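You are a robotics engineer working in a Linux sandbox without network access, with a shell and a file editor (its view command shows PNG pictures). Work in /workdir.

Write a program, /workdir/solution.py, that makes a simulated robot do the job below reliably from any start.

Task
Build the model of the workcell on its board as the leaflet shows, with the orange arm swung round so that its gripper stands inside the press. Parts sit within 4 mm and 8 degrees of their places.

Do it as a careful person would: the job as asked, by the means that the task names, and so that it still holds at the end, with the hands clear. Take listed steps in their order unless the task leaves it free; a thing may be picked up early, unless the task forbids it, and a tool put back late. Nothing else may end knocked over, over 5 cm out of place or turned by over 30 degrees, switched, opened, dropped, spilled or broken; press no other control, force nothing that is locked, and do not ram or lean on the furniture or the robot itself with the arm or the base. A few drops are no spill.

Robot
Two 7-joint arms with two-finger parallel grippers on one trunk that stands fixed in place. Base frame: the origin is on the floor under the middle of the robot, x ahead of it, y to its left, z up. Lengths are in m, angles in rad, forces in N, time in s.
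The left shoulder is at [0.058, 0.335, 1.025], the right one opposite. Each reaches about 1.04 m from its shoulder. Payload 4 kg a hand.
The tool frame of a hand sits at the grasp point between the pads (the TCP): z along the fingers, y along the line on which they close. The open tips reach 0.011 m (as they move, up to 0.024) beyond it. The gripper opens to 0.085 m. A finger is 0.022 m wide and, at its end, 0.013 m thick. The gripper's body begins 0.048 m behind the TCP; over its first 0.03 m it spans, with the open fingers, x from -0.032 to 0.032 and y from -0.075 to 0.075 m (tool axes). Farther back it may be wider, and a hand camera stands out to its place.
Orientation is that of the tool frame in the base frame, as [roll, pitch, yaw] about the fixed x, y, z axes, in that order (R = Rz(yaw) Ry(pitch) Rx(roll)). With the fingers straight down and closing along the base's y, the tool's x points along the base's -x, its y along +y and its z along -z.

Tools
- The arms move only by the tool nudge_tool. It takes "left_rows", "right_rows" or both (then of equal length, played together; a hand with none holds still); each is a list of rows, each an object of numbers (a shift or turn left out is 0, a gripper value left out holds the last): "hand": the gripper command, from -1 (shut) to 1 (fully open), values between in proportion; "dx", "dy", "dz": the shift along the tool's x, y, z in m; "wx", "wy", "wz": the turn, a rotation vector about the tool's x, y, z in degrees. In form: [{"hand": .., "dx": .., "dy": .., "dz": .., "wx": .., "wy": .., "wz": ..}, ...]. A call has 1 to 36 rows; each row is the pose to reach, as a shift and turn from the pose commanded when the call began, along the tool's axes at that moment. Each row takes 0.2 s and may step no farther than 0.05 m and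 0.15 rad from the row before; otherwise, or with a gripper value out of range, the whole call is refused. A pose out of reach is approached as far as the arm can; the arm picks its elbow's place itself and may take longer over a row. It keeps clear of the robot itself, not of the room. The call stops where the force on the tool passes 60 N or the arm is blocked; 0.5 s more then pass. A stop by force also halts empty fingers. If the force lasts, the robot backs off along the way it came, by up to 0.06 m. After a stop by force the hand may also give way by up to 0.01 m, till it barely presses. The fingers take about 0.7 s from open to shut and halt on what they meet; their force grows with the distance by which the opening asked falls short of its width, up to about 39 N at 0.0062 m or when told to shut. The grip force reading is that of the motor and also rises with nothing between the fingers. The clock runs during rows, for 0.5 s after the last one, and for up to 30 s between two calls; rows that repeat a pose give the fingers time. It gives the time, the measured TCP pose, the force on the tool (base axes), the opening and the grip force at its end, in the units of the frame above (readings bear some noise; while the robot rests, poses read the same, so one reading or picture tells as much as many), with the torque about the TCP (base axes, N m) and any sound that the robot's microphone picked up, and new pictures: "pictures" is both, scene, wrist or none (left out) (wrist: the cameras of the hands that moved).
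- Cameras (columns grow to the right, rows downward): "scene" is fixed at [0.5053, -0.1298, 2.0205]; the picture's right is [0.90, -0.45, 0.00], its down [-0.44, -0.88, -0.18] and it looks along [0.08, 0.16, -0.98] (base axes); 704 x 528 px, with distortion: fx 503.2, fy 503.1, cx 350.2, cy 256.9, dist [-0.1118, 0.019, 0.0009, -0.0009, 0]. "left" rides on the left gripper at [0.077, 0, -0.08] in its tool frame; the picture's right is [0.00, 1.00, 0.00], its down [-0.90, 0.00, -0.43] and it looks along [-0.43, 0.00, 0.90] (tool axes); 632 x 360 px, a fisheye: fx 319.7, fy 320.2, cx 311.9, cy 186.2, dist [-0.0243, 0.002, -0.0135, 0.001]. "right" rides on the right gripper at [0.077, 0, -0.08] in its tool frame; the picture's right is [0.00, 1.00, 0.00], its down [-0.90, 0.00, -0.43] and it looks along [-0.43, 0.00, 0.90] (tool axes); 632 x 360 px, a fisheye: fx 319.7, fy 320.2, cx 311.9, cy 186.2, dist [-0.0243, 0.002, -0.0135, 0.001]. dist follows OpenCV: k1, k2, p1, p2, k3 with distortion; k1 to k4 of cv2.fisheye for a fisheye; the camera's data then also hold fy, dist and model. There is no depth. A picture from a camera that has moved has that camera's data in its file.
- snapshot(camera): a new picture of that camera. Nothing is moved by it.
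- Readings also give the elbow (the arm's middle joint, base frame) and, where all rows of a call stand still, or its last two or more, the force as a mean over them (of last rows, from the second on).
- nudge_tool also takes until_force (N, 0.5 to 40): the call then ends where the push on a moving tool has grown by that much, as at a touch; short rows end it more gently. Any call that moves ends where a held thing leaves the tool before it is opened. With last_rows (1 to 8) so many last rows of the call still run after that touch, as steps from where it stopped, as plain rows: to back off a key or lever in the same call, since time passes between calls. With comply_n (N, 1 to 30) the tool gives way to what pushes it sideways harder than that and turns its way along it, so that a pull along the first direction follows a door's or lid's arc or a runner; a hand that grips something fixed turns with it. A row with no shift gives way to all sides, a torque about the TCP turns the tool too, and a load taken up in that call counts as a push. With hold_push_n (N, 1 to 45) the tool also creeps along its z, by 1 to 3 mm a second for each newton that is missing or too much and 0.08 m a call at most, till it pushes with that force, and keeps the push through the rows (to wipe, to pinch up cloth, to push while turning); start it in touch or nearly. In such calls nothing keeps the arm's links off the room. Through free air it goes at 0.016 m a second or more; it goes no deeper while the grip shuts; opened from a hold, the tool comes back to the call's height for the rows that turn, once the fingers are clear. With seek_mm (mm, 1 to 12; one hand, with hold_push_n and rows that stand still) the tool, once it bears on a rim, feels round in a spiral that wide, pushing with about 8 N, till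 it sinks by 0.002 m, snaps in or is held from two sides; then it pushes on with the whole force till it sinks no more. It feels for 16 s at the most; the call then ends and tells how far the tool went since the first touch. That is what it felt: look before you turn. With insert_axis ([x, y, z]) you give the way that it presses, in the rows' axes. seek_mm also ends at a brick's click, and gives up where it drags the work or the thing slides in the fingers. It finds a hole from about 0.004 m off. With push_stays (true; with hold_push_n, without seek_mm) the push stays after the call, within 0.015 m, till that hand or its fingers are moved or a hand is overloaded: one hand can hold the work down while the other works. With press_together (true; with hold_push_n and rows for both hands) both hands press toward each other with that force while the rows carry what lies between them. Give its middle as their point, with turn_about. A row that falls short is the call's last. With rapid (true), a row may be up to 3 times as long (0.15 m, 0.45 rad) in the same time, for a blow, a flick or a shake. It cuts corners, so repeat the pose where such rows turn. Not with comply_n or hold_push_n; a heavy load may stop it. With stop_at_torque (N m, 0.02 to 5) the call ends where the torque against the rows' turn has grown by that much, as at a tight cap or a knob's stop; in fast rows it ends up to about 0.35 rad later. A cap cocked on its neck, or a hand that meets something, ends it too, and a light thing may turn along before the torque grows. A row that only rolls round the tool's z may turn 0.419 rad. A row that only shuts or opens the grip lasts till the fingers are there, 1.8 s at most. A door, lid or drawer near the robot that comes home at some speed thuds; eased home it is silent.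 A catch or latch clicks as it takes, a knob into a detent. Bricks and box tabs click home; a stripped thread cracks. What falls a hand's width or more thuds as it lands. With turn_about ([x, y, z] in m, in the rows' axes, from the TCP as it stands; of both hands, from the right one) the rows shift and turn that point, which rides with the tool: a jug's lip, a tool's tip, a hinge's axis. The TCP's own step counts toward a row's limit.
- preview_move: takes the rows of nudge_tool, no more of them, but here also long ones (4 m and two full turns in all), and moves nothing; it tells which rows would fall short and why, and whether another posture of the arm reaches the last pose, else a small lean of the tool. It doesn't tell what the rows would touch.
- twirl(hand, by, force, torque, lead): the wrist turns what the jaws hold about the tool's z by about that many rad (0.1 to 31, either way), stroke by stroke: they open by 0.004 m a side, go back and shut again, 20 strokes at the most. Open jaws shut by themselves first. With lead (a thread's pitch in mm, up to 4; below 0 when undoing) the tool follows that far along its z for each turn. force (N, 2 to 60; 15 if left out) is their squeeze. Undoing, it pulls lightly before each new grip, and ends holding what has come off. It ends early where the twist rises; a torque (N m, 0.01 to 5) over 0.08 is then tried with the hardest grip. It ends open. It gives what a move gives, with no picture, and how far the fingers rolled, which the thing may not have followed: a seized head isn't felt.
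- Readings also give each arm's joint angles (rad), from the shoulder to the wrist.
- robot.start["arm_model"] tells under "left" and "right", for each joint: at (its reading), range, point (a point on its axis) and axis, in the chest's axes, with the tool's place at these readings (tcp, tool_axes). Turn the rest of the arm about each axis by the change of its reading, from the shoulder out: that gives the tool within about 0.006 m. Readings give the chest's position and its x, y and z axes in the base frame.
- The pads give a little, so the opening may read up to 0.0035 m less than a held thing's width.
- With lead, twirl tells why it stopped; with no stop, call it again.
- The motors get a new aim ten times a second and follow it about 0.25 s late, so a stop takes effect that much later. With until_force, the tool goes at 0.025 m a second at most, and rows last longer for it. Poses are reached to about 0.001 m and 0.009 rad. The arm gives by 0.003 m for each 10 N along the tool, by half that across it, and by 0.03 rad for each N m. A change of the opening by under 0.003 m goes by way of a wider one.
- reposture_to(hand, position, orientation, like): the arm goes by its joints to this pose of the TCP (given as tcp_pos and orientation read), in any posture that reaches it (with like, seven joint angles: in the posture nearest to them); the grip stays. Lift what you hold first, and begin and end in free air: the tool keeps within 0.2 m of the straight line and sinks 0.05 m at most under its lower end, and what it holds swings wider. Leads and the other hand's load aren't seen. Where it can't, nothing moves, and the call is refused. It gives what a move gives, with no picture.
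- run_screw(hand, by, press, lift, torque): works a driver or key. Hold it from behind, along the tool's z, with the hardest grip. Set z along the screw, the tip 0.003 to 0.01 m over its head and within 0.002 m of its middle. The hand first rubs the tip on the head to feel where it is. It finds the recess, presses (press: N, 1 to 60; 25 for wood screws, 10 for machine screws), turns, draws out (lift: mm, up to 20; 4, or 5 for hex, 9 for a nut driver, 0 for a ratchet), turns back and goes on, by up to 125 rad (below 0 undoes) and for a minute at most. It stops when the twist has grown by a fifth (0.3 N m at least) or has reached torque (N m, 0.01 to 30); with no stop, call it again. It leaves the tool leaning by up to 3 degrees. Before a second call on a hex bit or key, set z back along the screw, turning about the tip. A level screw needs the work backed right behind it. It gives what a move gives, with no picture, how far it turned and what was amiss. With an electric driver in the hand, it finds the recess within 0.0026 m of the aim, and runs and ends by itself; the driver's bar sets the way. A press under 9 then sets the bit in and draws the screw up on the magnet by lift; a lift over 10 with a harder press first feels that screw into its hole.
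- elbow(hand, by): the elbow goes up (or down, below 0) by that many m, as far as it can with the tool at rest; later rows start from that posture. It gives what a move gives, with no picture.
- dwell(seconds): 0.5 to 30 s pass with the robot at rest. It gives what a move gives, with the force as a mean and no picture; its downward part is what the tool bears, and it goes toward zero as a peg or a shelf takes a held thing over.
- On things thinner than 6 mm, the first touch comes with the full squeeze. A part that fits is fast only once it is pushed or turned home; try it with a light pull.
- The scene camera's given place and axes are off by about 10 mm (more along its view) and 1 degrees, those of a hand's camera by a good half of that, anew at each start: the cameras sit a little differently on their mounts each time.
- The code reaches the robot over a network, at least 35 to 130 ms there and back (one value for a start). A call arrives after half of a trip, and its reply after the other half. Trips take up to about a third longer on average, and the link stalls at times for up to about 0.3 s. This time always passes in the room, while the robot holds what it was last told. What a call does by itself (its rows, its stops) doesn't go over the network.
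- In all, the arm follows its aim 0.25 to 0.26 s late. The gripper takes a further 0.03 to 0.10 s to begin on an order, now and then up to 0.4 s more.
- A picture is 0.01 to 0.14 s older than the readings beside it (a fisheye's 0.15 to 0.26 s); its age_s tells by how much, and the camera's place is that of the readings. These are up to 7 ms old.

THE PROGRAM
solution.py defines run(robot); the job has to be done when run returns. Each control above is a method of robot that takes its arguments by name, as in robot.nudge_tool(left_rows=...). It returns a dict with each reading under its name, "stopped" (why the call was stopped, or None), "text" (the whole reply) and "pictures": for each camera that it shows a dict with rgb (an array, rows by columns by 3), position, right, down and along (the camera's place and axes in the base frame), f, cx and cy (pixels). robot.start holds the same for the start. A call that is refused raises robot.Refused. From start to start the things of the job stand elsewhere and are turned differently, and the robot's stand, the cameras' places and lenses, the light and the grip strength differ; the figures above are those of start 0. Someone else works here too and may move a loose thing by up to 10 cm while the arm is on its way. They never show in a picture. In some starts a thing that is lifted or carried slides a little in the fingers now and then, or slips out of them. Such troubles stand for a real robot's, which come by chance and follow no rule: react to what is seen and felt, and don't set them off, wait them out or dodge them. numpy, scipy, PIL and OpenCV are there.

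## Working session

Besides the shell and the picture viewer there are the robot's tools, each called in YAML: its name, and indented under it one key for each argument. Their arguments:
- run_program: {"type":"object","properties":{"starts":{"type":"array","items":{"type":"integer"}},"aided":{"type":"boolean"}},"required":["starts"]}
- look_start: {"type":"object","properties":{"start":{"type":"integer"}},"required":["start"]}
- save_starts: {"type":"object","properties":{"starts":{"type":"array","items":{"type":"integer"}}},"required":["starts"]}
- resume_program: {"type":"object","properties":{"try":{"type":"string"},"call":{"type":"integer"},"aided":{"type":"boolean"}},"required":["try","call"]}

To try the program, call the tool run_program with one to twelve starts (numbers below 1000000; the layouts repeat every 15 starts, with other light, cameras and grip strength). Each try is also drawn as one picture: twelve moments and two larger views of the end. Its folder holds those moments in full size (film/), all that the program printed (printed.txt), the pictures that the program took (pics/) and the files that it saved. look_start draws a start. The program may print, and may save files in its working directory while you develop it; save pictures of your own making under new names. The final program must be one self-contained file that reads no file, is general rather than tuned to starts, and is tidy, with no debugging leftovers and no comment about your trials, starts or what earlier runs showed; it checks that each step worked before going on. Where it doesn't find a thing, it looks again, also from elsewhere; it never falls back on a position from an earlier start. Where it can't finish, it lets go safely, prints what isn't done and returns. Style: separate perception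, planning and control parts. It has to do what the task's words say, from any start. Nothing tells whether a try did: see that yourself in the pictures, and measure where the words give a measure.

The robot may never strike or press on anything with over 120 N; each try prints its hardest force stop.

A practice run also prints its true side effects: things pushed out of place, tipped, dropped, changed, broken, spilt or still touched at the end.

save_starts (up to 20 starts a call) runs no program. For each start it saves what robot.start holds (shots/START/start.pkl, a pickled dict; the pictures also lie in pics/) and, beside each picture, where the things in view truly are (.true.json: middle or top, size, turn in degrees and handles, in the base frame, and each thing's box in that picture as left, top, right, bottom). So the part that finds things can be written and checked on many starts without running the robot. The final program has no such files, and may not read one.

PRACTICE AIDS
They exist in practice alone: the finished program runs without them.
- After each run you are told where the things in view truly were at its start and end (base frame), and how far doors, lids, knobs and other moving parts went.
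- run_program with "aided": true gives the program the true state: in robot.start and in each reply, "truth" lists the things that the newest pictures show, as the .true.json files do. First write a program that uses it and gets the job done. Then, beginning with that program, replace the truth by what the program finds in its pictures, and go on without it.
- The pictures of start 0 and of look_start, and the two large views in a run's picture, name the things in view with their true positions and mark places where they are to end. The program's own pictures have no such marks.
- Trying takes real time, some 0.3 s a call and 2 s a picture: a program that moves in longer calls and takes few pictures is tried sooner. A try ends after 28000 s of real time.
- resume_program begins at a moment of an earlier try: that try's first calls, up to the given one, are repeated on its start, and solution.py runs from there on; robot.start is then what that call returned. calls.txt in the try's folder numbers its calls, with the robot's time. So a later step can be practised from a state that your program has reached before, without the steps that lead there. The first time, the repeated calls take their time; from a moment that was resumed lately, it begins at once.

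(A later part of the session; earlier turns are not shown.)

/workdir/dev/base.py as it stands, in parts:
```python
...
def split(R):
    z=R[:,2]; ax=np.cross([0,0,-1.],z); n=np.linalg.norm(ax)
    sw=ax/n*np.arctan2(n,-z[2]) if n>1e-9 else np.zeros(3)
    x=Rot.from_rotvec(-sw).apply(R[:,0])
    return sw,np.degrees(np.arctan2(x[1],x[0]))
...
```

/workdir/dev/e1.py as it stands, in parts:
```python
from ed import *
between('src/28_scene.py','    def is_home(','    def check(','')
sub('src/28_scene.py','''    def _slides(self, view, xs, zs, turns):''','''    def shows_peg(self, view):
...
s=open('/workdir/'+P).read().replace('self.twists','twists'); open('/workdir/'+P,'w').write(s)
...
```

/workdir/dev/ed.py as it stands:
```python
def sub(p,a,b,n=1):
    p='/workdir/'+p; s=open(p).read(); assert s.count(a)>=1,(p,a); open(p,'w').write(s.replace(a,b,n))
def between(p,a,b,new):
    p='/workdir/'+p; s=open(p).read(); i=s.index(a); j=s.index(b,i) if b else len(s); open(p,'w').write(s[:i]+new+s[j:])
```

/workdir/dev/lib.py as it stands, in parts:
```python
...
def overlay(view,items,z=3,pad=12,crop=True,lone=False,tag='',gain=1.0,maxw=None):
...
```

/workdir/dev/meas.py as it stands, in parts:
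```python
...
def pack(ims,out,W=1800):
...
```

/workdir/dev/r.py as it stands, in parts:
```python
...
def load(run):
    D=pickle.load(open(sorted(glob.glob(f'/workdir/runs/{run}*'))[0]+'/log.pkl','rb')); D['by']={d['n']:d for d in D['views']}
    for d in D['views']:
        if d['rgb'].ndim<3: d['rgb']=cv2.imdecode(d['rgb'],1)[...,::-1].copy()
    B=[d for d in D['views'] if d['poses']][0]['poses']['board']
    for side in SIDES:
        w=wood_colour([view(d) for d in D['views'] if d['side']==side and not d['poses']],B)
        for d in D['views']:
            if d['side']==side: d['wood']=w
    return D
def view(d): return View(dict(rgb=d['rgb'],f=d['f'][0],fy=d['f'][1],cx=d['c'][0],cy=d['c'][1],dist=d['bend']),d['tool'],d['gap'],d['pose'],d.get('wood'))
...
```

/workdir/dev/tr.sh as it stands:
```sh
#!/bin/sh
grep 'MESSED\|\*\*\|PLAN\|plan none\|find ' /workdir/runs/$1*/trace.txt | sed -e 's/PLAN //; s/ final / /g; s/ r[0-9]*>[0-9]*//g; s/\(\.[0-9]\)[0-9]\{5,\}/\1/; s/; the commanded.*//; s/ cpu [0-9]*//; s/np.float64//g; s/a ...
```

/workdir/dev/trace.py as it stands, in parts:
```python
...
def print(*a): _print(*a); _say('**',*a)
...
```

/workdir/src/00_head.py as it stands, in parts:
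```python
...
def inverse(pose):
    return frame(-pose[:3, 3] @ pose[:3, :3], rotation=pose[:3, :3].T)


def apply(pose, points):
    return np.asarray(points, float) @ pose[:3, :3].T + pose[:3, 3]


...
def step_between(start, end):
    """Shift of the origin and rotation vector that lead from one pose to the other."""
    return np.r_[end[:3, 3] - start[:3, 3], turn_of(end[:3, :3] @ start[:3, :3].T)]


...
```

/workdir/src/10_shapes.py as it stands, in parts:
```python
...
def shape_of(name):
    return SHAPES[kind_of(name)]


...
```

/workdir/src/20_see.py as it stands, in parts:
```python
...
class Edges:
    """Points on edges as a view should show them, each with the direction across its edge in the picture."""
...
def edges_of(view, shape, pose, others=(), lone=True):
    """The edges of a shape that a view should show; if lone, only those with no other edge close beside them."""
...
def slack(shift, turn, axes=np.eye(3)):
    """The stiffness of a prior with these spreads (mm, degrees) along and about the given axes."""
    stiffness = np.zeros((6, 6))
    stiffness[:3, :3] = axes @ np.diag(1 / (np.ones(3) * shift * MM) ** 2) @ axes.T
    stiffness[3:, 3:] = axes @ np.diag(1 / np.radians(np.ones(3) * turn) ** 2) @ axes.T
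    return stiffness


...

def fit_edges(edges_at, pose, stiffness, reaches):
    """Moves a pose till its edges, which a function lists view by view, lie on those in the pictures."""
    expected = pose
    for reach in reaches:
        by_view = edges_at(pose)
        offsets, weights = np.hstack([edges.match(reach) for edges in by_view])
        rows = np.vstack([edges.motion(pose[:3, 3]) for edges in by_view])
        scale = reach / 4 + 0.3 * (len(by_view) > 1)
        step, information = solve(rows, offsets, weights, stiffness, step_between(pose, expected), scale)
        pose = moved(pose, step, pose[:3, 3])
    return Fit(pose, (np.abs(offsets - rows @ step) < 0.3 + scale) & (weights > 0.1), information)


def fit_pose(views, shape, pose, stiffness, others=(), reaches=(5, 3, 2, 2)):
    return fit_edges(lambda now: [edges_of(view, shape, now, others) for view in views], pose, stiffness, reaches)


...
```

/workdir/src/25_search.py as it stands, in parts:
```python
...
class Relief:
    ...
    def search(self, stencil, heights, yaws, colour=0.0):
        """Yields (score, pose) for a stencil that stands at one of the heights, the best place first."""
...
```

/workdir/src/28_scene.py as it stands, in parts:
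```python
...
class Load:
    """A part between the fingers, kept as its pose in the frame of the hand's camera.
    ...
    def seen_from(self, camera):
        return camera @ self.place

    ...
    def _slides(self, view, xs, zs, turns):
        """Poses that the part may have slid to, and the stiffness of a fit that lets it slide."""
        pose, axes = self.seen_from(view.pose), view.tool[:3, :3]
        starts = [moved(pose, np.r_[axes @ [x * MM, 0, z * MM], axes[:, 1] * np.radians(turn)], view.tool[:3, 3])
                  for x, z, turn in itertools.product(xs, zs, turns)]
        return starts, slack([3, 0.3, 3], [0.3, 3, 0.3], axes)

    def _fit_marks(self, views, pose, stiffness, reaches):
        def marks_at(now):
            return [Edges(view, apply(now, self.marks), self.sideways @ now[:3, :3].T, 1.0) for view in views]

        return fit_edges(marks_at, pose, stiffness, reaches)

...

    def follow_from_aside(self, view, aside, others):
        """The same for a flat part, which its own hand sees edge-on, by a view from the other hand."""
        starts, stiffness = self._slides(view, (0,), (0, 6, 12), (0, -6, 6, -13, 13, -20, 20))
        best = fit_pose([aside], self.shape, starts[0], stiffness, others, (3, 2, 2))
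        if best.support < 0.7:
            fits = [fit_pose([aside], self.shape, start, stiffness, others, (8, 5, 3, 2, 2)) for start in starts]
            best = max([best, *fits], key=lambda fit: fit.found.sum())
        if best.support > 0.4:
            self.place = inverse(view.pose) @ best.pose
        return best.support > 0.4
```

run_program:
  starts: [56,57,60,61,62,63]
  aided: true

```text
start 56: the program ran to its end; ended at 1215 s after 661 calls; force stops 0; side effects: none; picture: runs/026_start56/film.png
truly, at the start (base frame, m): model press middle [0.762, 0.389, 0.8], turned -122.0 degrees; model press crown middle [0.627, 0.494, 0.75], turned -104.0 degrees; model cabinet middle [0.647, 0.417, 0.76], turned -94.0 degrees; model vat middle [0.725, 0.483, 0.789], turned -104.0 degrees; model conveyor middle [0.754, -0.342, 0.767], turned -116.0 degrees; model fence middle [0.871, 0.37, 0.79], turned -76.0 degrees; model fence middle [0.837, -0.21, 0.79], turned -91.0 degrees; model pedestal middle [0.569, -0.162, 0.761], turned -88.0 degrees; orange model arm middle [0.63, -0.232, 0.777], turned -100.0 degrees; orange model forearm middle [0.684, -0.175, 0.748], turned -95.0 degrees; model gripper middle [0.765, -0.221, 0.746], turned -63.0 degrees; layout board middle [0.685, 0.11, 0.747], turned -90.0 degrees
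truly, at the end (base frame, m): model press middle [0.639, 0.238, 0.806], turned -90.0 degrees; model press crown middle [0.639, 0.238, 0.868], turned -90.0 degrees; model cabinet middle [0.639, 0.237, 0.891], turned -90.0 degrees; model vat middle [0.725, 0.483, 0.789], turned -104.0 degrees; model conveyor middle [0.754, -0.342, 0.767], turned -116.0 degrees; model fence middle [0.871, 0.37, 0.79], turned -76.0 degrees; model fence middle [0.837, -0.21, 0.79], turned -91.0 degrees; model pedestal middle [0.569, -0.162, 0.761], turned -88.0 degrees; orange model arm middle [0.63, -0.232, 0.777], turned -100.0 degrees; orange model forearm middle [0.684, -0.175, 0.748], turned -95.0 degrees; model gripper middle [0.765, -0.221, 0.746], turned -63.0 degrees
crown: stopped in row 6 (left hand): the held thing left the tool; the commanded pose is now the measured one
cabinet SLID [-5.46  0.07 -1.42  0.03  8.51  0.  ]
cabinet SLID [-1.98  0.05  2.45 -0.04  3.78  0.01]
cabinet SLID [-2.22  0.12 -2.9   0.19  5.22  0.02]
cabinet: it does not go in
cabinet SLID [-1.76 -0.06 -3.48  0.    1.9  -0.04]
cabinet: it does not go in
cabinet SLID [-0.81  0.09 -0.85 -0.06  2.17  0.08]
cabinet: it does not go in
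The model is built.
cpu 452 MB 469

start 57: the program ran to its end; ended at 368 s after 178 calls; force stops 0; side effects: none; picture: runs/026_start57/film.png
truly, at the start (base frame, m): model press middle [0.725, 0.401, 0.8], turned -68.0 degrees; model press crown middle [0.611, 0.516, 0.75], turned -115.0 degrees; model cabinet middle [0.593, 0.405, 0.76], turned -124.0 degrees; model vat middle [0.727, 0.545, 0.789], turned -83.0 degrees; model conveyor middle [0.631, -0.332, 0.767], turned -94.0 degrees; model fence middle [0.84, 0.286, 0.79], turned -87.0 degrees; model fence middle [0.855, -0.16, 0.79], turned -63.0 degrees; model pedestal middle [0.591, -0.163, 0.761], turned -95.0 degrees; orange model arm middle [0.597, -0.237, 0.777], turned -101.0 degrees; orange model forearm middle [0.683, -0.173, 0.748], turned -113.0 degrees; model gripper middle [0.776, -0.218, 0.746], turned -67.0 degrees; layout board middle [0.685, 0.11, 0.747], turned -90.0 degrees
truly, at the end (base frame, m): model press middle [0.641, 0.237, 0.806], turned -90.0 degrees; model press crown middle [0.641, 0.237, 0.868], turned -90.0 degrees; model cabinet middle [0.64, 0.237, 0.891], turned -90.0 degrees; model vat middle [0.727, 0.545, 0.789], turned -83.0 degrees; model conveyor middle [0.631, -0.332, 0.767], turned -94.0 degrees; model fence middle [0.84, 0.286, 0.79], turned -87.0 degrees; model fence middle [0.855, -0.16, 0.79], turned -63.0 degrees; model pedestal middle [0.591, -0.163, 0.761], turned -95.0 degrees; orange model arm middle [0.597, -0.237, 0.777], turned -101.0 degrees; orange model forearm middle [0.683, -0.173, 0.748], turned -113.0 degrees; model gripper middle [0.776, -0.218, 0.746], turned -67.0 degrees
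cabinet: it does not show in its place
The model is built.
cpu 225 MB 443

start 60: the program ran to its end; ended at 439 s after 198 calls; force stops 0; side effects: none; picture: runs/026_start60/film.png
truly, at the start (base frame, m): model press middle [0.74, 0.423, 0.8], turned -82.0 degrees; model press crown middle [0.608, 0.517, 0.75], turned -55.0 degrees; model cabinet middle [0.59, 0.399, 0.76], turned -61.0 degrees; model vat middle [0.739, 0.534, 0.789], turned -76.0 degrees; model conveyor middle [0.635, -0.348, 0.767], turned -105.0 degrees; model fence middle [0.853, 0.43, 0.79], turned -97.0 degrees; model fence middle [0.835, -0.199, 0.79], turned -78.0 degrees; model pedestal middle [0.586, -0.148, 0.761], turned -88.0 degrees; orange model arm middle [0.62, -0.216, 0.777], turned -68.0 degrees; orange model forearm middle [0.689, -0.219, 0.748], turned -74.0 degrees; model gripper middle [0.767, -0.225, 0.746], turned -79.0 degrees; layout board middle [0.685, 0.11, 0.747], turned -90.0 degrees
truly, at the end (base frame, m): model press middle [0.641, 0.238, 0.806], turned -90.0 degrees; model press crown middle [0.641, 0.238, 0.868], turned -90.0 degrees; model cabinet middle [0.641, 0.238, 0.891], turned -90.0 degrees; model vat middle [0.739, 0.534, 0.789], turned -76.0 degrees; model conveyor middle [0.635, -0.348, 0.767], turned -105.0 degrees; model fence middle [0.853, 0.43, 0.79], turned -97.0 degrees; model fence middle [0.835, -0.199, 0.79], turned -78.0 degrees; model pedestal middle [0.586, -0.148, 0.761], turned -88.0 degrees; orange model arm middle [0.62, -0.216, 0.777], turned -68.0 degrees; orange model forearm middle [0.689, -0.219, 0.748], turned -74.0 degrees; model gripper middle [0.767, -0.225, 0.746], turned -79.0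 degrees
crown: stopped in row 6 (left hand): the held thing left the tool; the commanded pose is now the measured one
The model is built.
cpu 319 MB 452

start 61: the program ran to its end; ended at 333 s after 162 calls; force stops 0; side effects: none; picture: runs/026_start61/film.png
truly, at the start (base frame, m): model press middle [0.731, 0.397, 0.8], turned -99.0 degrees; model press crown middle [0.609, 0.51, 0.75], turned -75.0 degrees; model cabinet middle [0.588, 0.359, 0.76], turned -107.0 degrees; model vat middle [0.709, 0.533, 0.789], turned -89.0 degrees; model conveyor middle [0.768, -0.349, 0.767], turned -111.0 degrees; model fence middle [0.872, 0.428, 0.79], turned -93.0 degrees; model fence middle [0.899, -0.124, 0.79], turned -75.0 degrees; model pedestal middle [0.582, -0.146, 0.761], turned -75.0 degrees; orange model arm middle [0.621, -0.244, 0.777], turned -70.0 degrees; orange model forearm middle [0.702, -0.182, 0.748], turned -72.0 degrees; model gripper middle [0.777, -0.209, 0.746], turned -72.0 degrees; layout board middle [0.685, 0.11, 0.747], turned -90.0 degrees
truly, at the end (base frame, m): model press middle [0.64, 0.238, 0.806], turned -91.0 degrees; model press crown middle [0.64, 0.238, 0.868], turned -91.0 degrees; model cabinet middle [0.64, 0.238, 0.891], turned -91.0 degrees; model vat middle [0.709, 0.533, 0.789], turned -89.0 degrees; model conveyor middle [0.768, -0.349, 0.767], turned -111.0 degrees; model fence middle [0.872, 0.428, 0.79], turned -93.0 degrees; model fence middle [0.899, -0.124, 0.79], turned -75.0 degrees; model pedestal middle [0.582, -0.146, 0.761], turned -75.0 degrees; orange model arm middle [0.621, -0.244, 0.777], turned -70.0 degrees; orange model forearm middle [0.702, -0.182, 0.748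], turned -72.0 degrees; model gripper middle [0.777, -0.209, 0.746], turned -72.0 degrees
The model is built.
cpu 216 MB 448

start 62: the program ran to its end; ended at 312 s after 153 calls; force stops 0; side effects: none; picture: runs/026_start62/film.png
truly, at the start (base frame, m): model press middle [0.731, 0.419, 0.8], turned -93.0 degrees; model press crown middle [0.628, 0.518, 0.75], turned -82.0 degrees; model cabinet middle [0.57, 0.387, 0.76], turned -105.0 degrees; model vat middle [0.75, 0.532, 0.789], turned -104.0 degrees; model conveyor middle [0.669, -0.353, 0.767], turned -98.0 degrees; model fence middle [0.843, 0.444, 0.79], turned -103.0 degrees; model fence middle [0.813, -0.158, 0.79], turned -90.0 degrees; model pedestal middle [0.605, -0.16, 0.761], turned -55.0 degrees; orange model arm middle [0.606, -0.25, 0.777], turned -88.0 degrees; orange model forearm middle [0.692, -0.177, 0.748], turned -96.0 degrees; model gripper middle [0.755, -0.186, 0.746], turned -92.0 degrees; layout board middle [0.685, 0.11, 0.747], turned -90.0 degrees
truly, at the end (base frame, m): model press middle [0.64, 0.238, 0.806], turned -90.0 degrees; model press crown middle [0.64, 0.238, 0.868], turned -90.0 degrees; model cabinet middle [0.64, 0.237, 0.891], turned -90.0 degrees; model vat middle [0.75, 0.532, 0.789], turned -104.0 degrees; model conveyor middle [0.669, -0.353, 0.767], turned -98.0 degrees; model fence middle [0.843, 0.444, 0.79], turned -103.0 degrees; model fence middle [0.813, -0.158, 0.79], turned -90.0 degrees; model pedestal middle [0.605, -0.16, 0.761], turned -55.0 degrees; orange model arm middle [0.606, -0.25, 0.777], turned -88.0 degrees; orange model forearm middle [0.692, -0.177, 0.748], turned -96.0 degrees; model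 gripper middle [0.755, -0.186, 0.746], turned -92.0 degrees
The model is built.
cpu 214 MB 440

start 63: the program ran to its end; ended at 327 s after 166 calls; force stops 0; side effects: none; picture: runs/026_start63/film.png
truly, at the start (base frame, m): model press middle [0.727, 0.389, 0.8], turned -117.0 degrees; model press crown middle [0.624, 0.531, 0.75], turned -120.0 degrees; model cabinet middle [0.637, 0.391, 0.76], turned -88.0 degrees; model vat middle [0.764, 0.493, 0.789], turned -128.0 degrees; model conveyor middle [0.65, -0.347, 0.767], turned -73.0 degrees; model fence middle [0.836, 0.434, 0.79], turned -77.0 degrees; model fence middle [0.853, -0.117, 0.79], turned -97.0 degrees; model pedestal middle [0.612, -0.158, 0.761], turned -100.0 degrees; orange model arm middle [0.624, -0.224, 0.777], turned -80.0 degrees; orange model forearm middle [0.702, -0.191, 0.748], turned -98.0 degrees; model gripper middle [0.766, -0.224, 0.746], turned -82.0 degrees; layout board middle [0.685, 0.11, 0.747], turned -90.0 degrees
truly, at the end (base frame, m): model press middle [0.64, 0.238, 0.806], turned -90.0 degrees; model press crown middle [0.64, 0.237, 0.868], turned -90.0 degrees; model cabinet middle [0.64, 0.238, 0.891], turned -91.0 degrees; model vat middle [0.764, 0.493, 0.789], turned -128.0 degrees; model conveyor middle [0.65, -0.347, 0.767], turned -73.0 degrees; model fence middle [0.836, 0.434, 0.79], turned -77.0 degrees; model fence middle [0.853, -0.117, 0.79], turned -97.0 degrees; model pedestal middle [0.612, -0.158, 0.761], turned -100.0 degrees; orange model arm middle [0.624, -0.224, 0.777], turned -80.0 degrees; orange model forearm middle [0.702, -0.191, 0.748], turned -98.0 degrees; model gripper middle [0.766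, -0.224, 0.746], turned -82.0 degrees
The model is built.
cpu 220 MB 458
```

```bash
cd /workdir; for s in 56 57 60 61 62 63; do echo == $s; dev/tr.sh 026_start$s | sed -n '/PLAN crown\|crown left/,$p' | grep -v "^.* crown left c0" | cut -c1-150; grep "check cabinet" runs/026_start$s/trace.txt | tail -1 | sed 's/.*ERR//'; done
```

```text
== 56
64 crown left c2.1 w54 s[ 0. 0. 11.] tw-10 lean10>10 h-24>-1 True
74 ** crown: stopped in row 6 (left hand): the held thing left the tool
80 find crown True 2 [627.3 488.54 739.39] [-0. -0. 1.] -92.3 ERR [ 0.3 0.54 -0.81] tilt 0.0/0
89 find crown True 5 [627.3 488.7 739.39] [ 0. -0. 1.] -92.2 ERR [ 0.3 0.7 -0.81] tilt 0.0/0
104 crown left c3.5 w54 s[ 0. 0. 11.] tw0 lean20>20 h-2>-1 True
141 MESSED cabinet 59
149 find cabinet True 2 [666.86 383.03 751.19] [ 0.45 0.89 -0. ] -116.8 ERR [-0.22 0.65 -0.81] tilt 90.0/90
160 find cabinet True 5 [667.05 382.95 751.19] [ 0.45 0.89 -0. ] -116.8 ERR [-0.04 0.58 -0.81] tilt 90.0/90
160 cabinet left c15.8 w52 s[ 4. 0. 14.] tw0 lean15>36 h63>-123 False => right c0 w24 s[ 0. 0. 26.] tw0.0 lean-66>35 h-164>-0 True
204 ** cabinet SLID [-5.46 0.07 -1.42 0.03 8.51 0. ]
213 ** cabinet SLID [-1.98 0.05 2.45 -0.04 3.78 0.01]
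281 ** cabinet SLID [-2.22 0.12 -2.9 0.19 5.22 0.02]
312 ** cabinet: it does not go in
312 cabinet left c0.2 w24 s[ 0. 0. 26.] tw0 lean5>5 h-0>0 True
353 ** cabinet SLID [-1.76 -0.06 -3.48 0. 1.9 -0.04]
422 ** cabinet: it does not go in
422 cabinet left c0.4 w24 s[ 0. 0. 26.] tw0 lean15>15 h-0>-0 True
481 ** cabinet SLID [-0.81 0.09 -0.85 -0.06 2.17 0.08]
626 ** cabinet: it does not go in
626 cabinet left c0.7 w52 s[ 0. 0. 26.] tw0 lean5>5 h-90>-90 True
661 ** The model is built.
 [-0.03  1.11 -0.95] tilt 0.1/0
== 57
97 MESSED cabinet 61
105 find cabinet True 2 [600.32 381.68 739.09] [0. 0. 1.] -173.4 ERR [ 0.32 0.68 -1.16] tilt 0.0/0
116 find cabinet True 5 [600.75 381.75 739.09] [-0. -0. 1.] -173.5 ERR [ 0.75 0.75 -1.16] tilt 0.0/0
116 cabinet left c1.2 w24 s[ 0. 0. 26.] tw0 lean15>15 h-84>-0 True
150 ** cabinet: it does not show in its place
178 ** The model is built.
 [-0.01  0.37 -1.3 ] tilt 0.1/0
== 60
77 ** crown: stopped in row 6 (left hand): the held thing left the tool
83 find crown True 2 [608.24 525.9 739.82] [-0. 0. 1.] -58.5 ERR [-0.76 -0.1 -0.38] tilt 0.0/0
92 find crown True 5 [608.26 525.72 739.82] [-0. -0. 1.] -58.5 ERR [-0.74 -0.28 -0.38] tilt 0.0/0
107 crown left c1.0 w54 s[ 0. 0. 11.] tw0 lean-0>0 h31>-0 True
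140 MESSED cabinet 71
148 find cabinet True 2 [607.37 412.01 739.82] [ 0. -0. 1.] -92.2 ERR [-0.63 0.01 -0.43] tilt 0.0/0
159 find cabinet True 5 [607.47 412.41 739.82] [ 0. -0. 1.] -92.5 ERR [-0.53 0.41 -0.43] tilt 0.0/0
159 cabinet left c0.2 w24 s[ 0. 0. 26.] tw0 lean-0>-0 h-3>0 True
198 ** The model is built.
 [-0.53 -0.82 -0.67] tilt 0.1/0
== 61
105 MESSED cabinet 57
113 find cabinet True 2 [600.99 344.05 738.53] [ 0. -0. 1.] -93.6 ERR [-0.01 -0.95 -1.72] tilt 0.0/0
124 find cabinet True 5 [601.46 344.39 738.53] [0. 0. 1.] -93.5 ERR [ 0.46 -0.61 -1.72] tilt 0.0/0
124 cabinet left c0.7 w52 s[ 0. 0. 26.] tw0 lean-0>0 h86>89 True
162 ** The model is built.
 [ 1.05 -1.11 -2.12] tilt 0.0/0
== 62
97 MESSED cabinet 56
105 find cabinet True 2 [580.1 375.4 739.08] [-0. 0. 1.] -101.6 ERR [-0.9 0.4 -1.17] tilt 0.0/0
115 find cabinet True 5 [580.2 375.55 739.08] [ 0. -0. 1.] -101.8 ERR [-0.8 0.55 -1.17] tilt 0.0/0
115 cabinet left c0.3 w24 s[ 0. 0. 26.] tw0 lean-0>0 h-12>0 True
153 ** The model is built.
 [-0.73  0.26 -1.41] tilt 0.1/0
== 63
103 MESSED cabinet 59
111 find cabinet True 2 [665.39 360.27 739.53] [ 0. -0. 1.] -98.9 ERR [-0.61 0.27 -0.72] tilt 0.0/0
123 find cabinet True 5 [665.73 360.38 739.53] [ 0. -0. 1.] -98.9 ERR [-0.27 0.38 -0.72] tilt 0.0/0
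123 cabinet left c0.5 w24 s[ 0. 0. 26.] tw0 lean-0>0 h-9>-0 True
166 ** The model is built.
 [-1.03 -0.47 -1.03] tilt 0.0/0
```

```bash
cd /workdir; awk '/PLAN cabinet left c15.8/{f=1} f' runs/026_start56/trace.txt | grep -v "unsettled\|not steadied\|follow" | sed 's/  */ /g; s/stopped in row/row/; s/the left tool went since the first touch//; s/fit refit _measure//' | cut -c1-165 | awk 'NR<26 || (NR>58 && NR<100)'; echo; awk '/PLAN cabinet left c1.2/{f=1} f' runs/026_start57/trace.txt | grep -v "unsettled\|not steadied\|follow" | sed 's/  */ /g' | cut -c1-165
```

```text
[160 340.6] PLAN cabinet left c15.8 w52 s[ 4. 0. 14.] tw0 lean15>36 h63>-123 r578>641 final False => right c0 w24 s[ 0. 0. 26.] tw0.0 lean-66>35 h-164>-0 r640>710 fi
[164 375.6] fit refit _take cabinet 0.98/117 [-0.86 -0.11 -0.24 -0.01 0. 0.12]
[165 378.3] call {'until_force': 7} [669.6 391. 765.8] F [0.3, 0.5, -0.4] M [0.02, -0.03, 0.01] gap 0.073 
[168 381.1] load cabinet 0.97 gap 52.0 [ 0.41 -0.26 -0.53 0.02 -0.04 -0. ] in tool [-13.77 0.48 12.51]
[179 404.4] locate [-0.27 -0.73 1.35 -0.56 0.44 0.16] ERR [ 0.27 -0.2 1.3 ] tilt 77.7/78
[182 407.1] locate [-0.48 -1.43 -0.22 0.62 -0.16 0.05] ERR [-0.2 -1.69 0.87] tilt 78.3/78
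[183 409.9] call {'until_force': 7} [ 680.5 -107.7 854.8] F [0.1, -0.2, 0.8] M [-0.02, -0.04, 0.0] gap 0.0451 
[188 415.0] load cabinet 0.84 gap 24.1 [-0.16 0.98 -0.1 -0.26 0.28 0.08] in tool [-16.09 0.36 35.6 ]
[195 433.1]  crown 1.00/60 [ 0.07 -0.11 -0.08 0. 0.01 0.07]
[195 433.1] measure [ 0.2 0.16 21.46 0.1 -0.41 0.26] ERR [ 0.26 -0.88 0.26] tilt 0.4/0
[204 442.1] ** cabinet SLID [-5.46 0.07 -1.42 0.03 8.51 0. ]
[204 442.1]  crown 1.00/61 [-0.2 -0.01 -0.05 0. -0. -0.05]
[204 442.1] measure [-5.13 -0.63 11.16 0.12 8.09 -0.19] ERR [-2.34 -0.7 -1.29] tilt 8.1/0
[213 455.4] ** cabinet SLID [-1.98 0.05 2.45 -0.04 3.78 0.01]
[213 455.4]  crown 1.00/45 [-0.43 -0.14 -0.02 0. -0. 0.12]
[213 455.4] measure [-1.64 0.12 12.92 -0.13 4.03 0.1 ] ERR [-3.67 -0.99 0.6 ] tilt 4.1/7
[222 467.6]  crown 0.97/30 [ 0.25 -0.49 0. 0. 0. -0.29]
[222 467.6] measure [-1.39 -0.6 9.92 -0.04 -0.42 0.16] ERR [-3.71 -0.24 0.65] tilt 0.4/12
[231 477.4]  crown 1.00/29 [ 0.39 0.11 -0.01 -0. 0.01 0.26]
[231 477.4] measure [-1.55 0.7 11. -0.12 -0.38 -0.14] ERR [-3.46 -0.79 0.71] tilt 0.4/12
[231 477.4] seated tool [632.34 238.08 906.6 ]
[232 481.4] call {'until_force': 4} [632.5 238.3 912.6] F [0.0, -0.9, 0.7] M [0.03, 0.03, 0.01] gap 0.0241 row 5 (right hand): touch
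[233 483.2] call {'hold_push_n': 5} [632.6 238.4 912.5] F [-1.2, -0.5, 4.1] M [-0.03, 0.08, -0.01] gap 0.0241 
[242 490.1]  crown 0.96/25 [-0.21 0.28 -0.05 -0. 0. 0.29]
[242 490.1] measure [ 2.18 1. 10.87 -0.14 -0.45 -0.37] ERR [-2.96 -0.2 0.53] tilt 0.4/12
[299 622.1]  crown 0.65/20 [-0.26 -0. -0.04 -0. -0. 0.37]
[299 622.1] measure [ 0.25 -1.72 12.41 -0.52 -0.29 1.82] ERR [-4.14 -1.32 1.88] tilt 0.5/13
[302 625.8]  crown 1.00/22 [ 0.03 -0.19 -0.01 0. 0. -0.09]
[302 625.8] measure [ 0.17 -0.9 10.56 -0.45 -0.31 -2.25] ERR [-4.19 -0.71 2.01] tilt 0.5/13
[302 625.8] seated tool [629.64 239.31 909.34]
[303 627.5] call {'until_force': 4} [629.7 238.7 917.3] F [-0.3, -0.2, 0.9] M [0.0, -0.01, 0.01] gap 0.0241 row 4 (right hand): touch
[304 629.3] call {'hold_push_n': 5} [629.9 239.1 917.2] F [0.3, -1.8, 5.2] M [0.01, 0.1, 0.03] gap 0.0241 
[305 646.1] call {'hold_push_n': 5, 'seek_mm': 3} [630.7 239.9 917.3] F [-2.3, -1.3, 4.5] M [-0.1, 0.1, 0.0] gap 0.0241 the right tool went since the first touch: [-
[310 655.0] call {'until_force': 3} [708.4 91.7 800.7] F [-0.6, 0.2, -0.6] M [0.04, 0.02, 0.0] gap 0.0241 row 7 (right hand): touch
[312 657.4] ** cabinet: it does not go in
[312 657.4] PLAN cabinet left c0.2 w24 s[ 0. 0. 26.] tw0 lean5>5 h-0>0 r679>594 final True
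[317 667.1] fit refit _take cabinet 0.50/115 [ 3.98 -0.49 0.02 0. 0.03 0.17]
[318 670.0] call {'until_force': 7} [719.7 87.1 800.8] F [0.7, 0.3, -0.4] M [0.0, 0.01, -0.01] gap 0.0463 
[321 672.3] load cabinet 0.43 gap 23.9 [-0.03 0.18 0.02 0.01 -0.01 0.24] in tool [-2.16 -0.3 38.74]
[326 678.6]  crown 0.70/139 [ 0.37 0.04 0.06 -0. -0.01 -0.38]
[326 678.6] measure [-0.8 -2.97 21.54 -0.15 0.1 0.46] ERR [2.34 0.15 8.06] tilt 0.1/0
[335 686.4]  crown 0.97/114 [-0.34 0.21 0.09 -0. -0.02 0.02]
[335 686.4] measure [ 2.35 1.16 13.54 -0.18 -0.02 -0.11] ERR [ 2.09 -0.5 8.15] tilt 0.1/0
[344 696.2]  crown 0.73/135 [-0.28 0.27 0.02 -0. 0. -0.03]
[344 696.2] measure [-0.05 -1. 15.72 0.1 -0.34 -0.07] ERR [2.3 0.5 8.35] tilt 0.4/1
[353 706.9] ** cabinet SLID [-1.76 -0.06 -3.48 0. 1.9 -0.04]
[353 706.9]  crown 0.68/111 [-0.24 0.32 0.08 -0. -0.01 0.01]
[353 706.9] measure [ 0.64 0.82 5.66 0.07 0.59 -0.11] ERR [ 1.06 -0.33 4.37] tilt 0.6/0
[356 712.3]  crown 0.79/113 [-0.13 0.05 0.03 -0. -0.01 0.2 ]
[356 712.3] measure [ 0.8 0.43 9.97 0.15 0.79 -0.32] ERR [1.15 0.29 4.7 ] tilt 0.8/0
[356 712.3] seated tool [636.41 238.28 912.3 ]
[357 714.6] call {'until_force': 4} [637.8 238.1 918.5] F [0.7, 0.3, -0.3] M [0.08, 0.03, -0.01] gap 0.0239 row 7 (left hand): touch
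[358 716.4] call {'hold_push_n': 5} [637.6 238.1 918.5] F [0.1, 0.0, 4.2] M [0.05, 0.07, -0.04] gap 0.0239 
[361 718.5]  crown 0.71/133 [-0.2 -0.22 -0.02 0. 0.01 0.15]
[361 718.5] measure [-0.48 -0.04 12.14 -0.14 0.14 0.03] ERR [ 1.45 -0.29 4.86] tilt 0.2/1
[361 718.5] seated tool [638.18 237.74 910.86]
[362 720.8] call {'until_force': 4} [638.5 238.3 918.4] F [0.6, -0.2, 1.8] M [-0.02, 0.03, -0.01] gap 0.0239 row 7 (left hand): touch
[363 722.5] call {'hold_push_n': 5} [638. 238.6 918.3] F [1.5, -0.1, 5.3] M [0.04, 0.09, -0.02] gap 0.0239 
[364 739.3] call {'hold_push_n': 5, 'seek_mm': 3} [639.3 239. 918.4] F [0.4, 0.2, 4.8] M [0.07, 0.12, -0.02] gap 0.0239 : [0.0015, -0.0005, -0.0005]
[367 741.4]  crown 0.96/114 [ 0.25 -0.05 -0.1 -0. -0.01 0.08]
[367 741.4] measure [ 0.65 0.75 10.17 -0.22 -0.02 -0.06] ERR [0.76 0.47 4.78] tilt 0.2/1
[370 744.5]  crown 0.85/113 [-0.11 -0.5 0.06 0.01 -0.01 0.07]
[370 744.5] measure [ 0.95 0.26 9.51 -0.19 0.04 1.03] ERR [0.96 0.47 4.19] tilt 0.1/1
[370 744.5] seated tool [638.45 237.84 911.49]
[371 746.5] call {'until_force': 4} [639.7 238.9 917.8] F [0.6, 1.8, 0.2] M [0.07, 0.01, -0.02] gap 0.0239 row 5 (left hand): touch
[372 748.3] call {'hold_push_n': 5} [639.7 238.7 917.6] F [1.0, 1.6, 5.9] M [0.11, 0.1, -0.02] gap 0.0239 

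[116 232.8] PLAN cabinet left c1.2 w24 s[ 0. 0. 26.] tw0 lean15>15 h-84>-0 r550>540 final True
[120 270.5] fit refit _take cabinet 0.89/100 [-1.08 -0.9 0.14 -0. -0. 0.62]
[121 274.1] call {'until_force': 7} [597.1 384.6 778.4] F [0.0, -0.8, -1.0] M [0.03, 0.01, 0.01] gap 0.0453 
[124 276.5] load cabinet 0.93 gap 24.0 [ 0.02 1.5 0.07 -0.03 -0. -0.28] in tool [-5.66 -0.21 38.57]
[135 291.5] fit refit _measure crown 0.97/80 [-0.22 -0.48 -0.06 0.01 -0. 0.11]
[135 291.5] measure [ 4.03 -1.87 24.46 0.29 -0.14 -0.11] ERR [ 0.14 -0.47 -0.76] tilt 0.3/0
[144 303.4] fit refit _measure crown 0.94/79 [ 0.33 0.18 -0.17 -0. 0.01 0.34]
[144 303.4] measure [-0.05 0.86 9.38 0.26 -0.04 -0.49] ERR [-0.57 -0.55 -1. ] tilt 0.3/0
[144 303.4] seated tool [635.54 237.4 907.82]
[145 308.8] call {'until_force': 4} [635.3 237.6 908.1] F [-0.6, 0.9, 2.4] M [0.01, 0.03, 0.04] gap 0.024 
[146 310.6] call {'hold_push_n': 5} [635.3 237.4 908. ] F [-0.2, 0.5, 6.1] M [-0.02, 0.05, 0.01] gap 0.024 
[150 314.5] fit check _check cabinet 0.67/100 [-0.9 0.44 -0.13 -0.01 -0.02 0.72]
[150 314.5] check cabinet False 1 [-5.34 0.39 0.08 -0.08 9.35 0. ] ERR [-1.63 0.1 -1.57] tilt 9.5/0
[150 314.5] ** cabinet: it does not show in its place
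[163 337.1] fit check _check cabinet 0.86/480 [-0.5 0.69 0.09 0.01 -0.01 -0.03]
[163 337.1] check cabinet True 4 [-0.5 0.69 0.09 0.01 -0.01 -0.03] ERR [-0.01 0.37 -1.3 ] tilt 0.1/0
[178 367.5] ** The model is built.
```

```bash
cd /workdir/dev; cat > z6.py <<'E'
from r import *
D=load(sys.argv[1]); ims=[]
for n in sys.argv[2:]:
    d=D['by'][int(n)]; v=view(d); name,place=d['load'] or D['by'][min(k for k in D['by'] if k>int(n))]['load']
    ims.append(overlay(v,[(shape_of(name),v.pose@place)],z=3,pad=45,tag=n,maxw=430)); 
    ims.append(overlay(v,[(shape_of(name),v.pose@place)],z=3,pad=45,tag=n,maxw=430)[:0]) if 0 else 0
pack(ims,W=1760)
E
python - <<'E'
from r import *
D=load('026_start56'); print([(d['n'],d['side'][0]) for d in D['views'] if 184<d['n']<232 or 312<d['n']<360])
E
python z6.py 026_start56 188 195 198 201 204 207 321 326
```

```text
[(188, 'r'), (195, 'r'), (198, 'r'), (201, 'r'), (204, 'r'), (207, 'r'), (210, 'r'), (213, 'r'), (216, 'r'), (219, 'r'), (222, 'r'), (225, 'r'), (228, 'r'), (231, 'r'), (317, 'l'), (321, 'l'), (326, 'l'), (329, 'l'), (332, 'l'), (335, 'l'), (338, 'l'), (341, 'l'), (344, 'l'), (347, 'l'), (350, 'l'), (353, 'l'), (356, 'l')]
```

View /workdir/v/a.png

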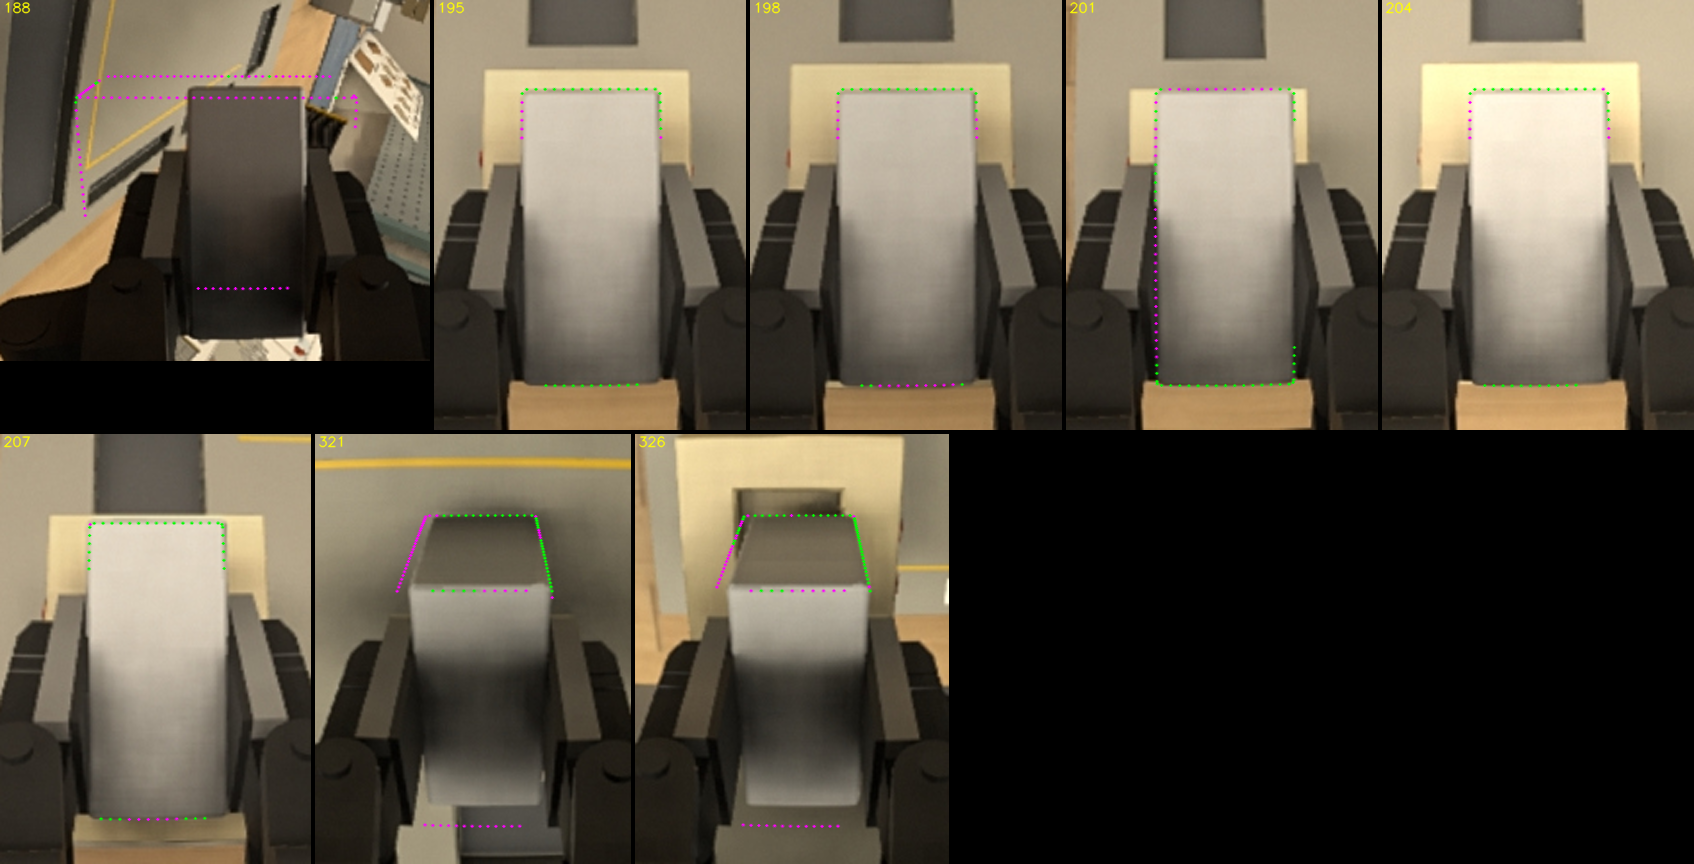

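```bash
cd /workdir; cat > dev/z7.py <<'E'
import glob,re,collections,numpy as np
R=collections.defaultdict(list);L=collections.defaultdict(list)
for f in sorted(glob.glob('/workdir/runs/0[2-9][0-9]*/trace.txt')):
    for l in open(f):
        m=re.search(r'fit refit _take (\w+) ([\d.]+)/',l)
        if m: R[m.group(1)].append(float(m.group(2)))
        m=re.search(r'\] load (\D+?) ([\d.]+) gap',l)
        if m: L[m.group(1).split()[-1]].append(float(m.group(2)))
for k in sorted(R): print(k,len(R[k]),'take',np.sort(R[k])[:9],np.median(R[k]),'| load',np.sort(L[k])[:6],np.median(L[k]))
E
python dev/z7.py; grep -h "SLID" runs/0[12]*/trace.txt | sed 's/.*\*\* //; s/  */ /g' | sort | cut -c1-70 | pr -2 -t -w 150
```

```text
arm 23 take [0.5  0.53 0.53 0.6  0.63 0.63 0.67 0.68 0.7 ] 0.71 | load [0.42 0.45 0.57 0.6  0.6  0.61] 0.66
cabinet 44 take [0.29 0.29 0.3  0.4  0.41 0.42 0.46 0.5  0.5 ] 0.775 | load [0.43 0.46 0.47 0.53 0.55 0.62] 0.8
conveyor 35 take [0.43 0.47 0.59 0.78 0.79 0.8  0.81 0.82 0.82] 0.87 | load [0.34 0.4  0.58 0.59 0.61 0.63] 0.71
crown 33 take [0.42 0.49 0.61 0.62 0.63 0.64 0.86 0.86 0.86] 0.91 | load [0.37 0.39 0.44 0.45 0.45 0.58] 0.785
fence 74 take [0.43 0.5  0.52 0.56 0.56 0.57 0.58 0.6  0.6 ] 0.89 | load [0.14 0.28 0.42 0.56 0.59 0.59] 0.85
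forearm 24 take [0.14 0.65 0.67 0.67 0.68 0.7  0.7  0.71 0.74] 0.765 | load [0.53 0.55 0.55 0.59 0.61 0.63] 0.71
gripper 50 take [0.14 0.15 0.32 0.45 0.55 0.61 0.62 0.69 0.69] 0.81 | load [0.38 0.4  0.45 0.46 0.49 0.51] 0.69
pedestal 26 take [0.6  0.62 0.63 0.67 0.68 0.68 0.68 0.69 0.7 ] 0.73 | load [0.4  0.46 0.55 0.57 0.57 0.58] 0.67
press 41 take [0.5  0.56 0.58 0.58 0.58 0.58 0.6  0.6  0.6 ] 0.65 | load [0.43 0.45 0.48 0.53 0.54 0.54] 0.65
vat 32 take [0.17 0.21 0.57 0.6  0.62 0.63 0.65 0.66 0.67] 0.745 | load [0.11 0.41 0.46 0.47 0.5  0.52] 0.605
cabinet SLID [ -0.15 -8.73 3.3 -12.44 0.13 -0.19]			   crown SLID [-1.37 -0.13 1.35 0.09 3.49 0.28]
cabinet SLID [ 0.02 7.64 -1.04 11.41 -0.02 0.09]			   forearm SLID [ 0.02 0.58 -0.68 1.15 0.02 0.05]
cabinet SLID [ 0.02 9.91 -3.86 12.74 -0.03 0.15]			   forearm SLID [ 0.03 0.24 -0.31 -0.51 -0.01 -0.39]
cabinet SLID [ 0.05 9.3 -1.49 12.49 -0.01 0.1 ]				   forearm SLID [ 1.14 -0.36 -0.07 -0.98 -1.97 -2.3 ]
cabinet SLID [-0.06 16.64 -3.19 20.82 -0.26 -0.18]			   forearm SLID [-3.32 -1.17 0.1 -0.27 0.82 1.49]
cabinet SLID [-0.07 9.11 -1.98 12.62 -0.03 -0.11]			   gripper SLID [ 0.04 -0.36 -0.78 -1.69 0.02 -0.22]
cabinet SLID [-0.81 0.09 -0.85 -0.06 2.17 0.08]				   left fence SLID [ 0.66 -0.31 -0.78 -0.37 -1.77 0.45]
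cabinet SLID [-1.66 0.06 -5.77 -0. 0.95 0.04]				   left fence SLID [-0.81 -0.18 -1.2 0.64 3.85 -1.5 ]
cabinet SLID [-1.76 -0.06 -3.48 0. 1.9 -0.04]				   pedestal SLID [ -0.09 -10.47 -10.61 -22.92 0.07 0.09]
cabinet SLID [-1.98 0.05 2.45 -0.04 3.78 0.01]				   pedestal SLID [ -0.41 0.14 -15.1 -5.33 -0.16 0.03]
cabinet SLID [-2.22 0.12 -2.9 0.19 5.22 0.02]				   pedestal SLID [ 0.35 -4.37 -2.13 4.29 0.75 -0.83]
cabinet SLID [-5.46 0.07 -1.42 0.03 8.51 0. ]				   pedestal SLID [-0.04 -0.34 -5.08 -0.38 -0.05 0. ]
conveyor SLID [ 0.62 0.05 -0.03 0.06 -1.03 -0.03]			   press SLID [-0.66 0.04 -3.9 0.05 -0.34 0.08]
conveyor SLID [ 1.05 0.09 -0.03 0.12 -1.84 0.04]			   right fence SLID [ 0.27 1.1 -1.09 2.12 1.42 1.67]
conveyor SLID [ 1.26 -0. -0.01 0. -2.21 0.04]				   vat SLID [ 0.16 -0.88 0.96 -0.21 -0.03 0.05]
conveyor SLID [-0.82 0.03 0.09 0.02 1.2 -0.17]				   vat SLID [ 0.27 -0.04 -6.52 -0.02 -0.08 0.02]
conveyor SLID [-0.96 1.08 0.71 -0.53 -0.14 -0.58]			   vat SLID [ 0.91 -0.17 -0.29 -0.09 -0.56 0.02]
crown SLID [ 0.14 0.06 -0.19 -0.04 0.83 0.14]				   vat SLID [0.38 0.7 0.31 0.15 0.3 0.1 ]
crown SLID [ 1.56 0.06 -2.37 -0.1 0.7 -0.05]
```

```bash
cd /workdir/dev; PYTHONPATH=. python - <<'E'
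from ed import *
sub('src/20_see.py','''def fit_edges(edges_at, pose, stiffness, reaches):
    """Moves a pose till its edges, which a function lists view by view, lie on those in the pictures."""
    expected = pose
''','''def fit_edges(edges_at, pose, expected, stiffness, reaches):
    """Moves a pose till its edges, which a function lists view by view, lie on those in the pictures."""
''')
sub('src/20_see.py','''    return fit_edges(lambda now: [edges_of(view, shape, now, others) for view in views], pose, stiffness, reaches)''',
'''    return fit_edges(lambda now: [edges_of(view, shape, now, others) for view in views], pose, pose, stiffness, reaches)''')
between('src/28_scene.py','    def _fit_marks(','    def follow_from_aside(','''    def _marks(self, views, pose):
        return [Edges(view, apply(pose, self.marks), self.sideways @ pose[:3, :3].T, 1.0) for view in views]

    def _fit_marks(self, views, start, stiffness, reaches):
        marks_at = functools.partial(self._marks, views)
        return fit_edges(marks_at, start, self.seen_from(views[0].pose), stiffness, reaches)

    def unmoved(self, view):
        kept = self._fit_marks([view], self.seen_from(view.pose), slack(0.15, 0.1), (2, 2))
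        return kept.found[self.telling].sum() > 0.75 * self.telling.sum()

    def follow(self, view, *more):
        """Takes note if the part has slid or turned between the pads. False if the marks do not show any more.

        More views, before other backgrounds, keep edges behind the part from passing for its own.
        Another light moves the marks on rounded edges by a pixel or two, which is no slide."""
        views = [view, *more]
        for other in more:
            other.pose = view.pose
        kept = self._fit_marks(views, self.seen_from(view.pose), slack(0.15, 0.1), (2, 2))
        starts, stiffness = self._slides(view, (0, -5, 5), (0, 4, 8, 12), (0, -4, 4, -8, 8, -13, 13, -19, 19))
        slid = max((self._fit_marks(views, start, stiffness, (8, 5, 3, 2, 2)) for start in starts),
                   key=lambda fit: fit.found.sum() / len(views) - 300 * np.linalg.norm((fit.pose - kept.pose)[:3, 3]))
        (before,), (after,) = self._marks([view], kept.pose), self._marks([view], slid.pose)
        shifts = np.abs(((after.pixels - before.pixels) * before.across).sum(1))
        gain = (slid.found.sum() - kept.found.sum()) / len(views)
        if gain > 0.2 * self.telling.sum() + 3 and (shifts > 2.5).mean() > 0.1:
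            self.place = inverse(view.pose) @ slid.pose
        return max(kept.support, slid.support) > 0.4

''')
E
cat > z8.py <<'E'
from r import *
def dd(a,b): s=step_between(a,b); return np.r_[s[:3]*1e3,np.degrees(s[3:])]
for run in sys.argv[1:]:
    D=load(run); V=D['views']; tr=open(sorted(glob.glob(f'/workdir/runs/{run}*'))[0]+'/trace.txt').read()
    import re
    loads=[(int(a),b) for a,b in re.findall(r'\[ *(\d+) +[\d.]+\] load (\D+?) \d',tr)]
    for n,name in loads:
        if 'fence' in name: continue
        i=[d['n'] for d in V].index(n); later=list(itertools.takewhile(lambda d:d['load'] and d['load'][0]==name,V[i+1:])); later=[d for d in later if d['side']==V[i]['side']]
        if not later: continue
        v=view(V[i]); L=Load(name,v,v.pose@later[0]['load'][1],slack(0.01,0.01),[(shape_of(k),p) for k,p in V[i]['poses'].items() if k!='board']); p0=L.place
        out=[]
        for a,b in list(zip(later,later[1:]+later[-1:]))[:12]:
            va=view(a); L.place=p0
            if L.unmoved(va): out.append('.'); continue
            vb=view(b); vb.pose=va.pose; vb.tool=va.tool; ok=L.follow(va,vb); d=dd(va.pose@p0,va.pose@L.place)
            out.append(('k' if ok else 'X') if not np.abs(d).max()>1e-3 else f"{a['n']}{np.round(d,1)}")
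        print(run,n,name,L.telling.sum(),len(L.telling),*out)
E
python z8.py 026_start56 026_start57 & python z8.py 022_start50 022_start48 018_start2 018_start19 026_start60; wait
```

```text
022_start50 68 conveyor 96 382 . .
022_start50 111 press 140 293 . .
022_start50 153 vat 55 119 158[ 0.1 -0.9  1.  -0.1 -0.   0.1] 161[ 0.2 -0.9  1.  -0.1 -0.   0.1]
022_start50 172 vat 99 106 . .
022_start48 68 conveyor 83 331 . . .
018_start2 50 press 29 33 . .
018_start2 72 pedestal 26 35 k k
018_start2 96 arm 37 61 k k
018_start2 119 forearm 58 213 . . .
018_start2 144 gripper 150 467 . . . . . .
018_start19 50 press 23 62 . .
018_start19 72 pedestal 10 47 . .
018_start19 96 arm 39 80 k k
018_start19 129 forearm 18 95 . . .
018_start19 155 gripper 111 427 . . .
026_start60 50 press 131 216 . k .
026_start60 115 crown 148 267 . .
026_start60 167 cabinet 38 74 . . .
026_start56 50 press 165 251 . .
026_start56 113 crown 65 189 . . .
026_start56 168 cabinet 103 113 .
026_start56 188 cabinet 26 36 . k k . k . k k . k k .
026_start56 321 cabinet 18 39 . k . k k . k 347[-1.1  0.1 -0.8 -0.   2.5 -0. ] 350[-1.1  0.1 -0.9 -0.   2.4  0. ] k 356[-0.5 -0.   0.1 -0.1 -0.3 -0. ] k
026_start56 429 cabinet 27 30 k k k k k . k k k 461[-1.3  0.1 -0.4  0.   2.2  0.1] 464[-8.6  0.   1.9  0.1 13.   0.1] k
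026_start56 633 cabinet 60 77 . .
026_start57 50 press 112 199 . .
026_start57 72 crown 93 190 . .
026_start57 124 cabinet 30 57 k . k . . .
```

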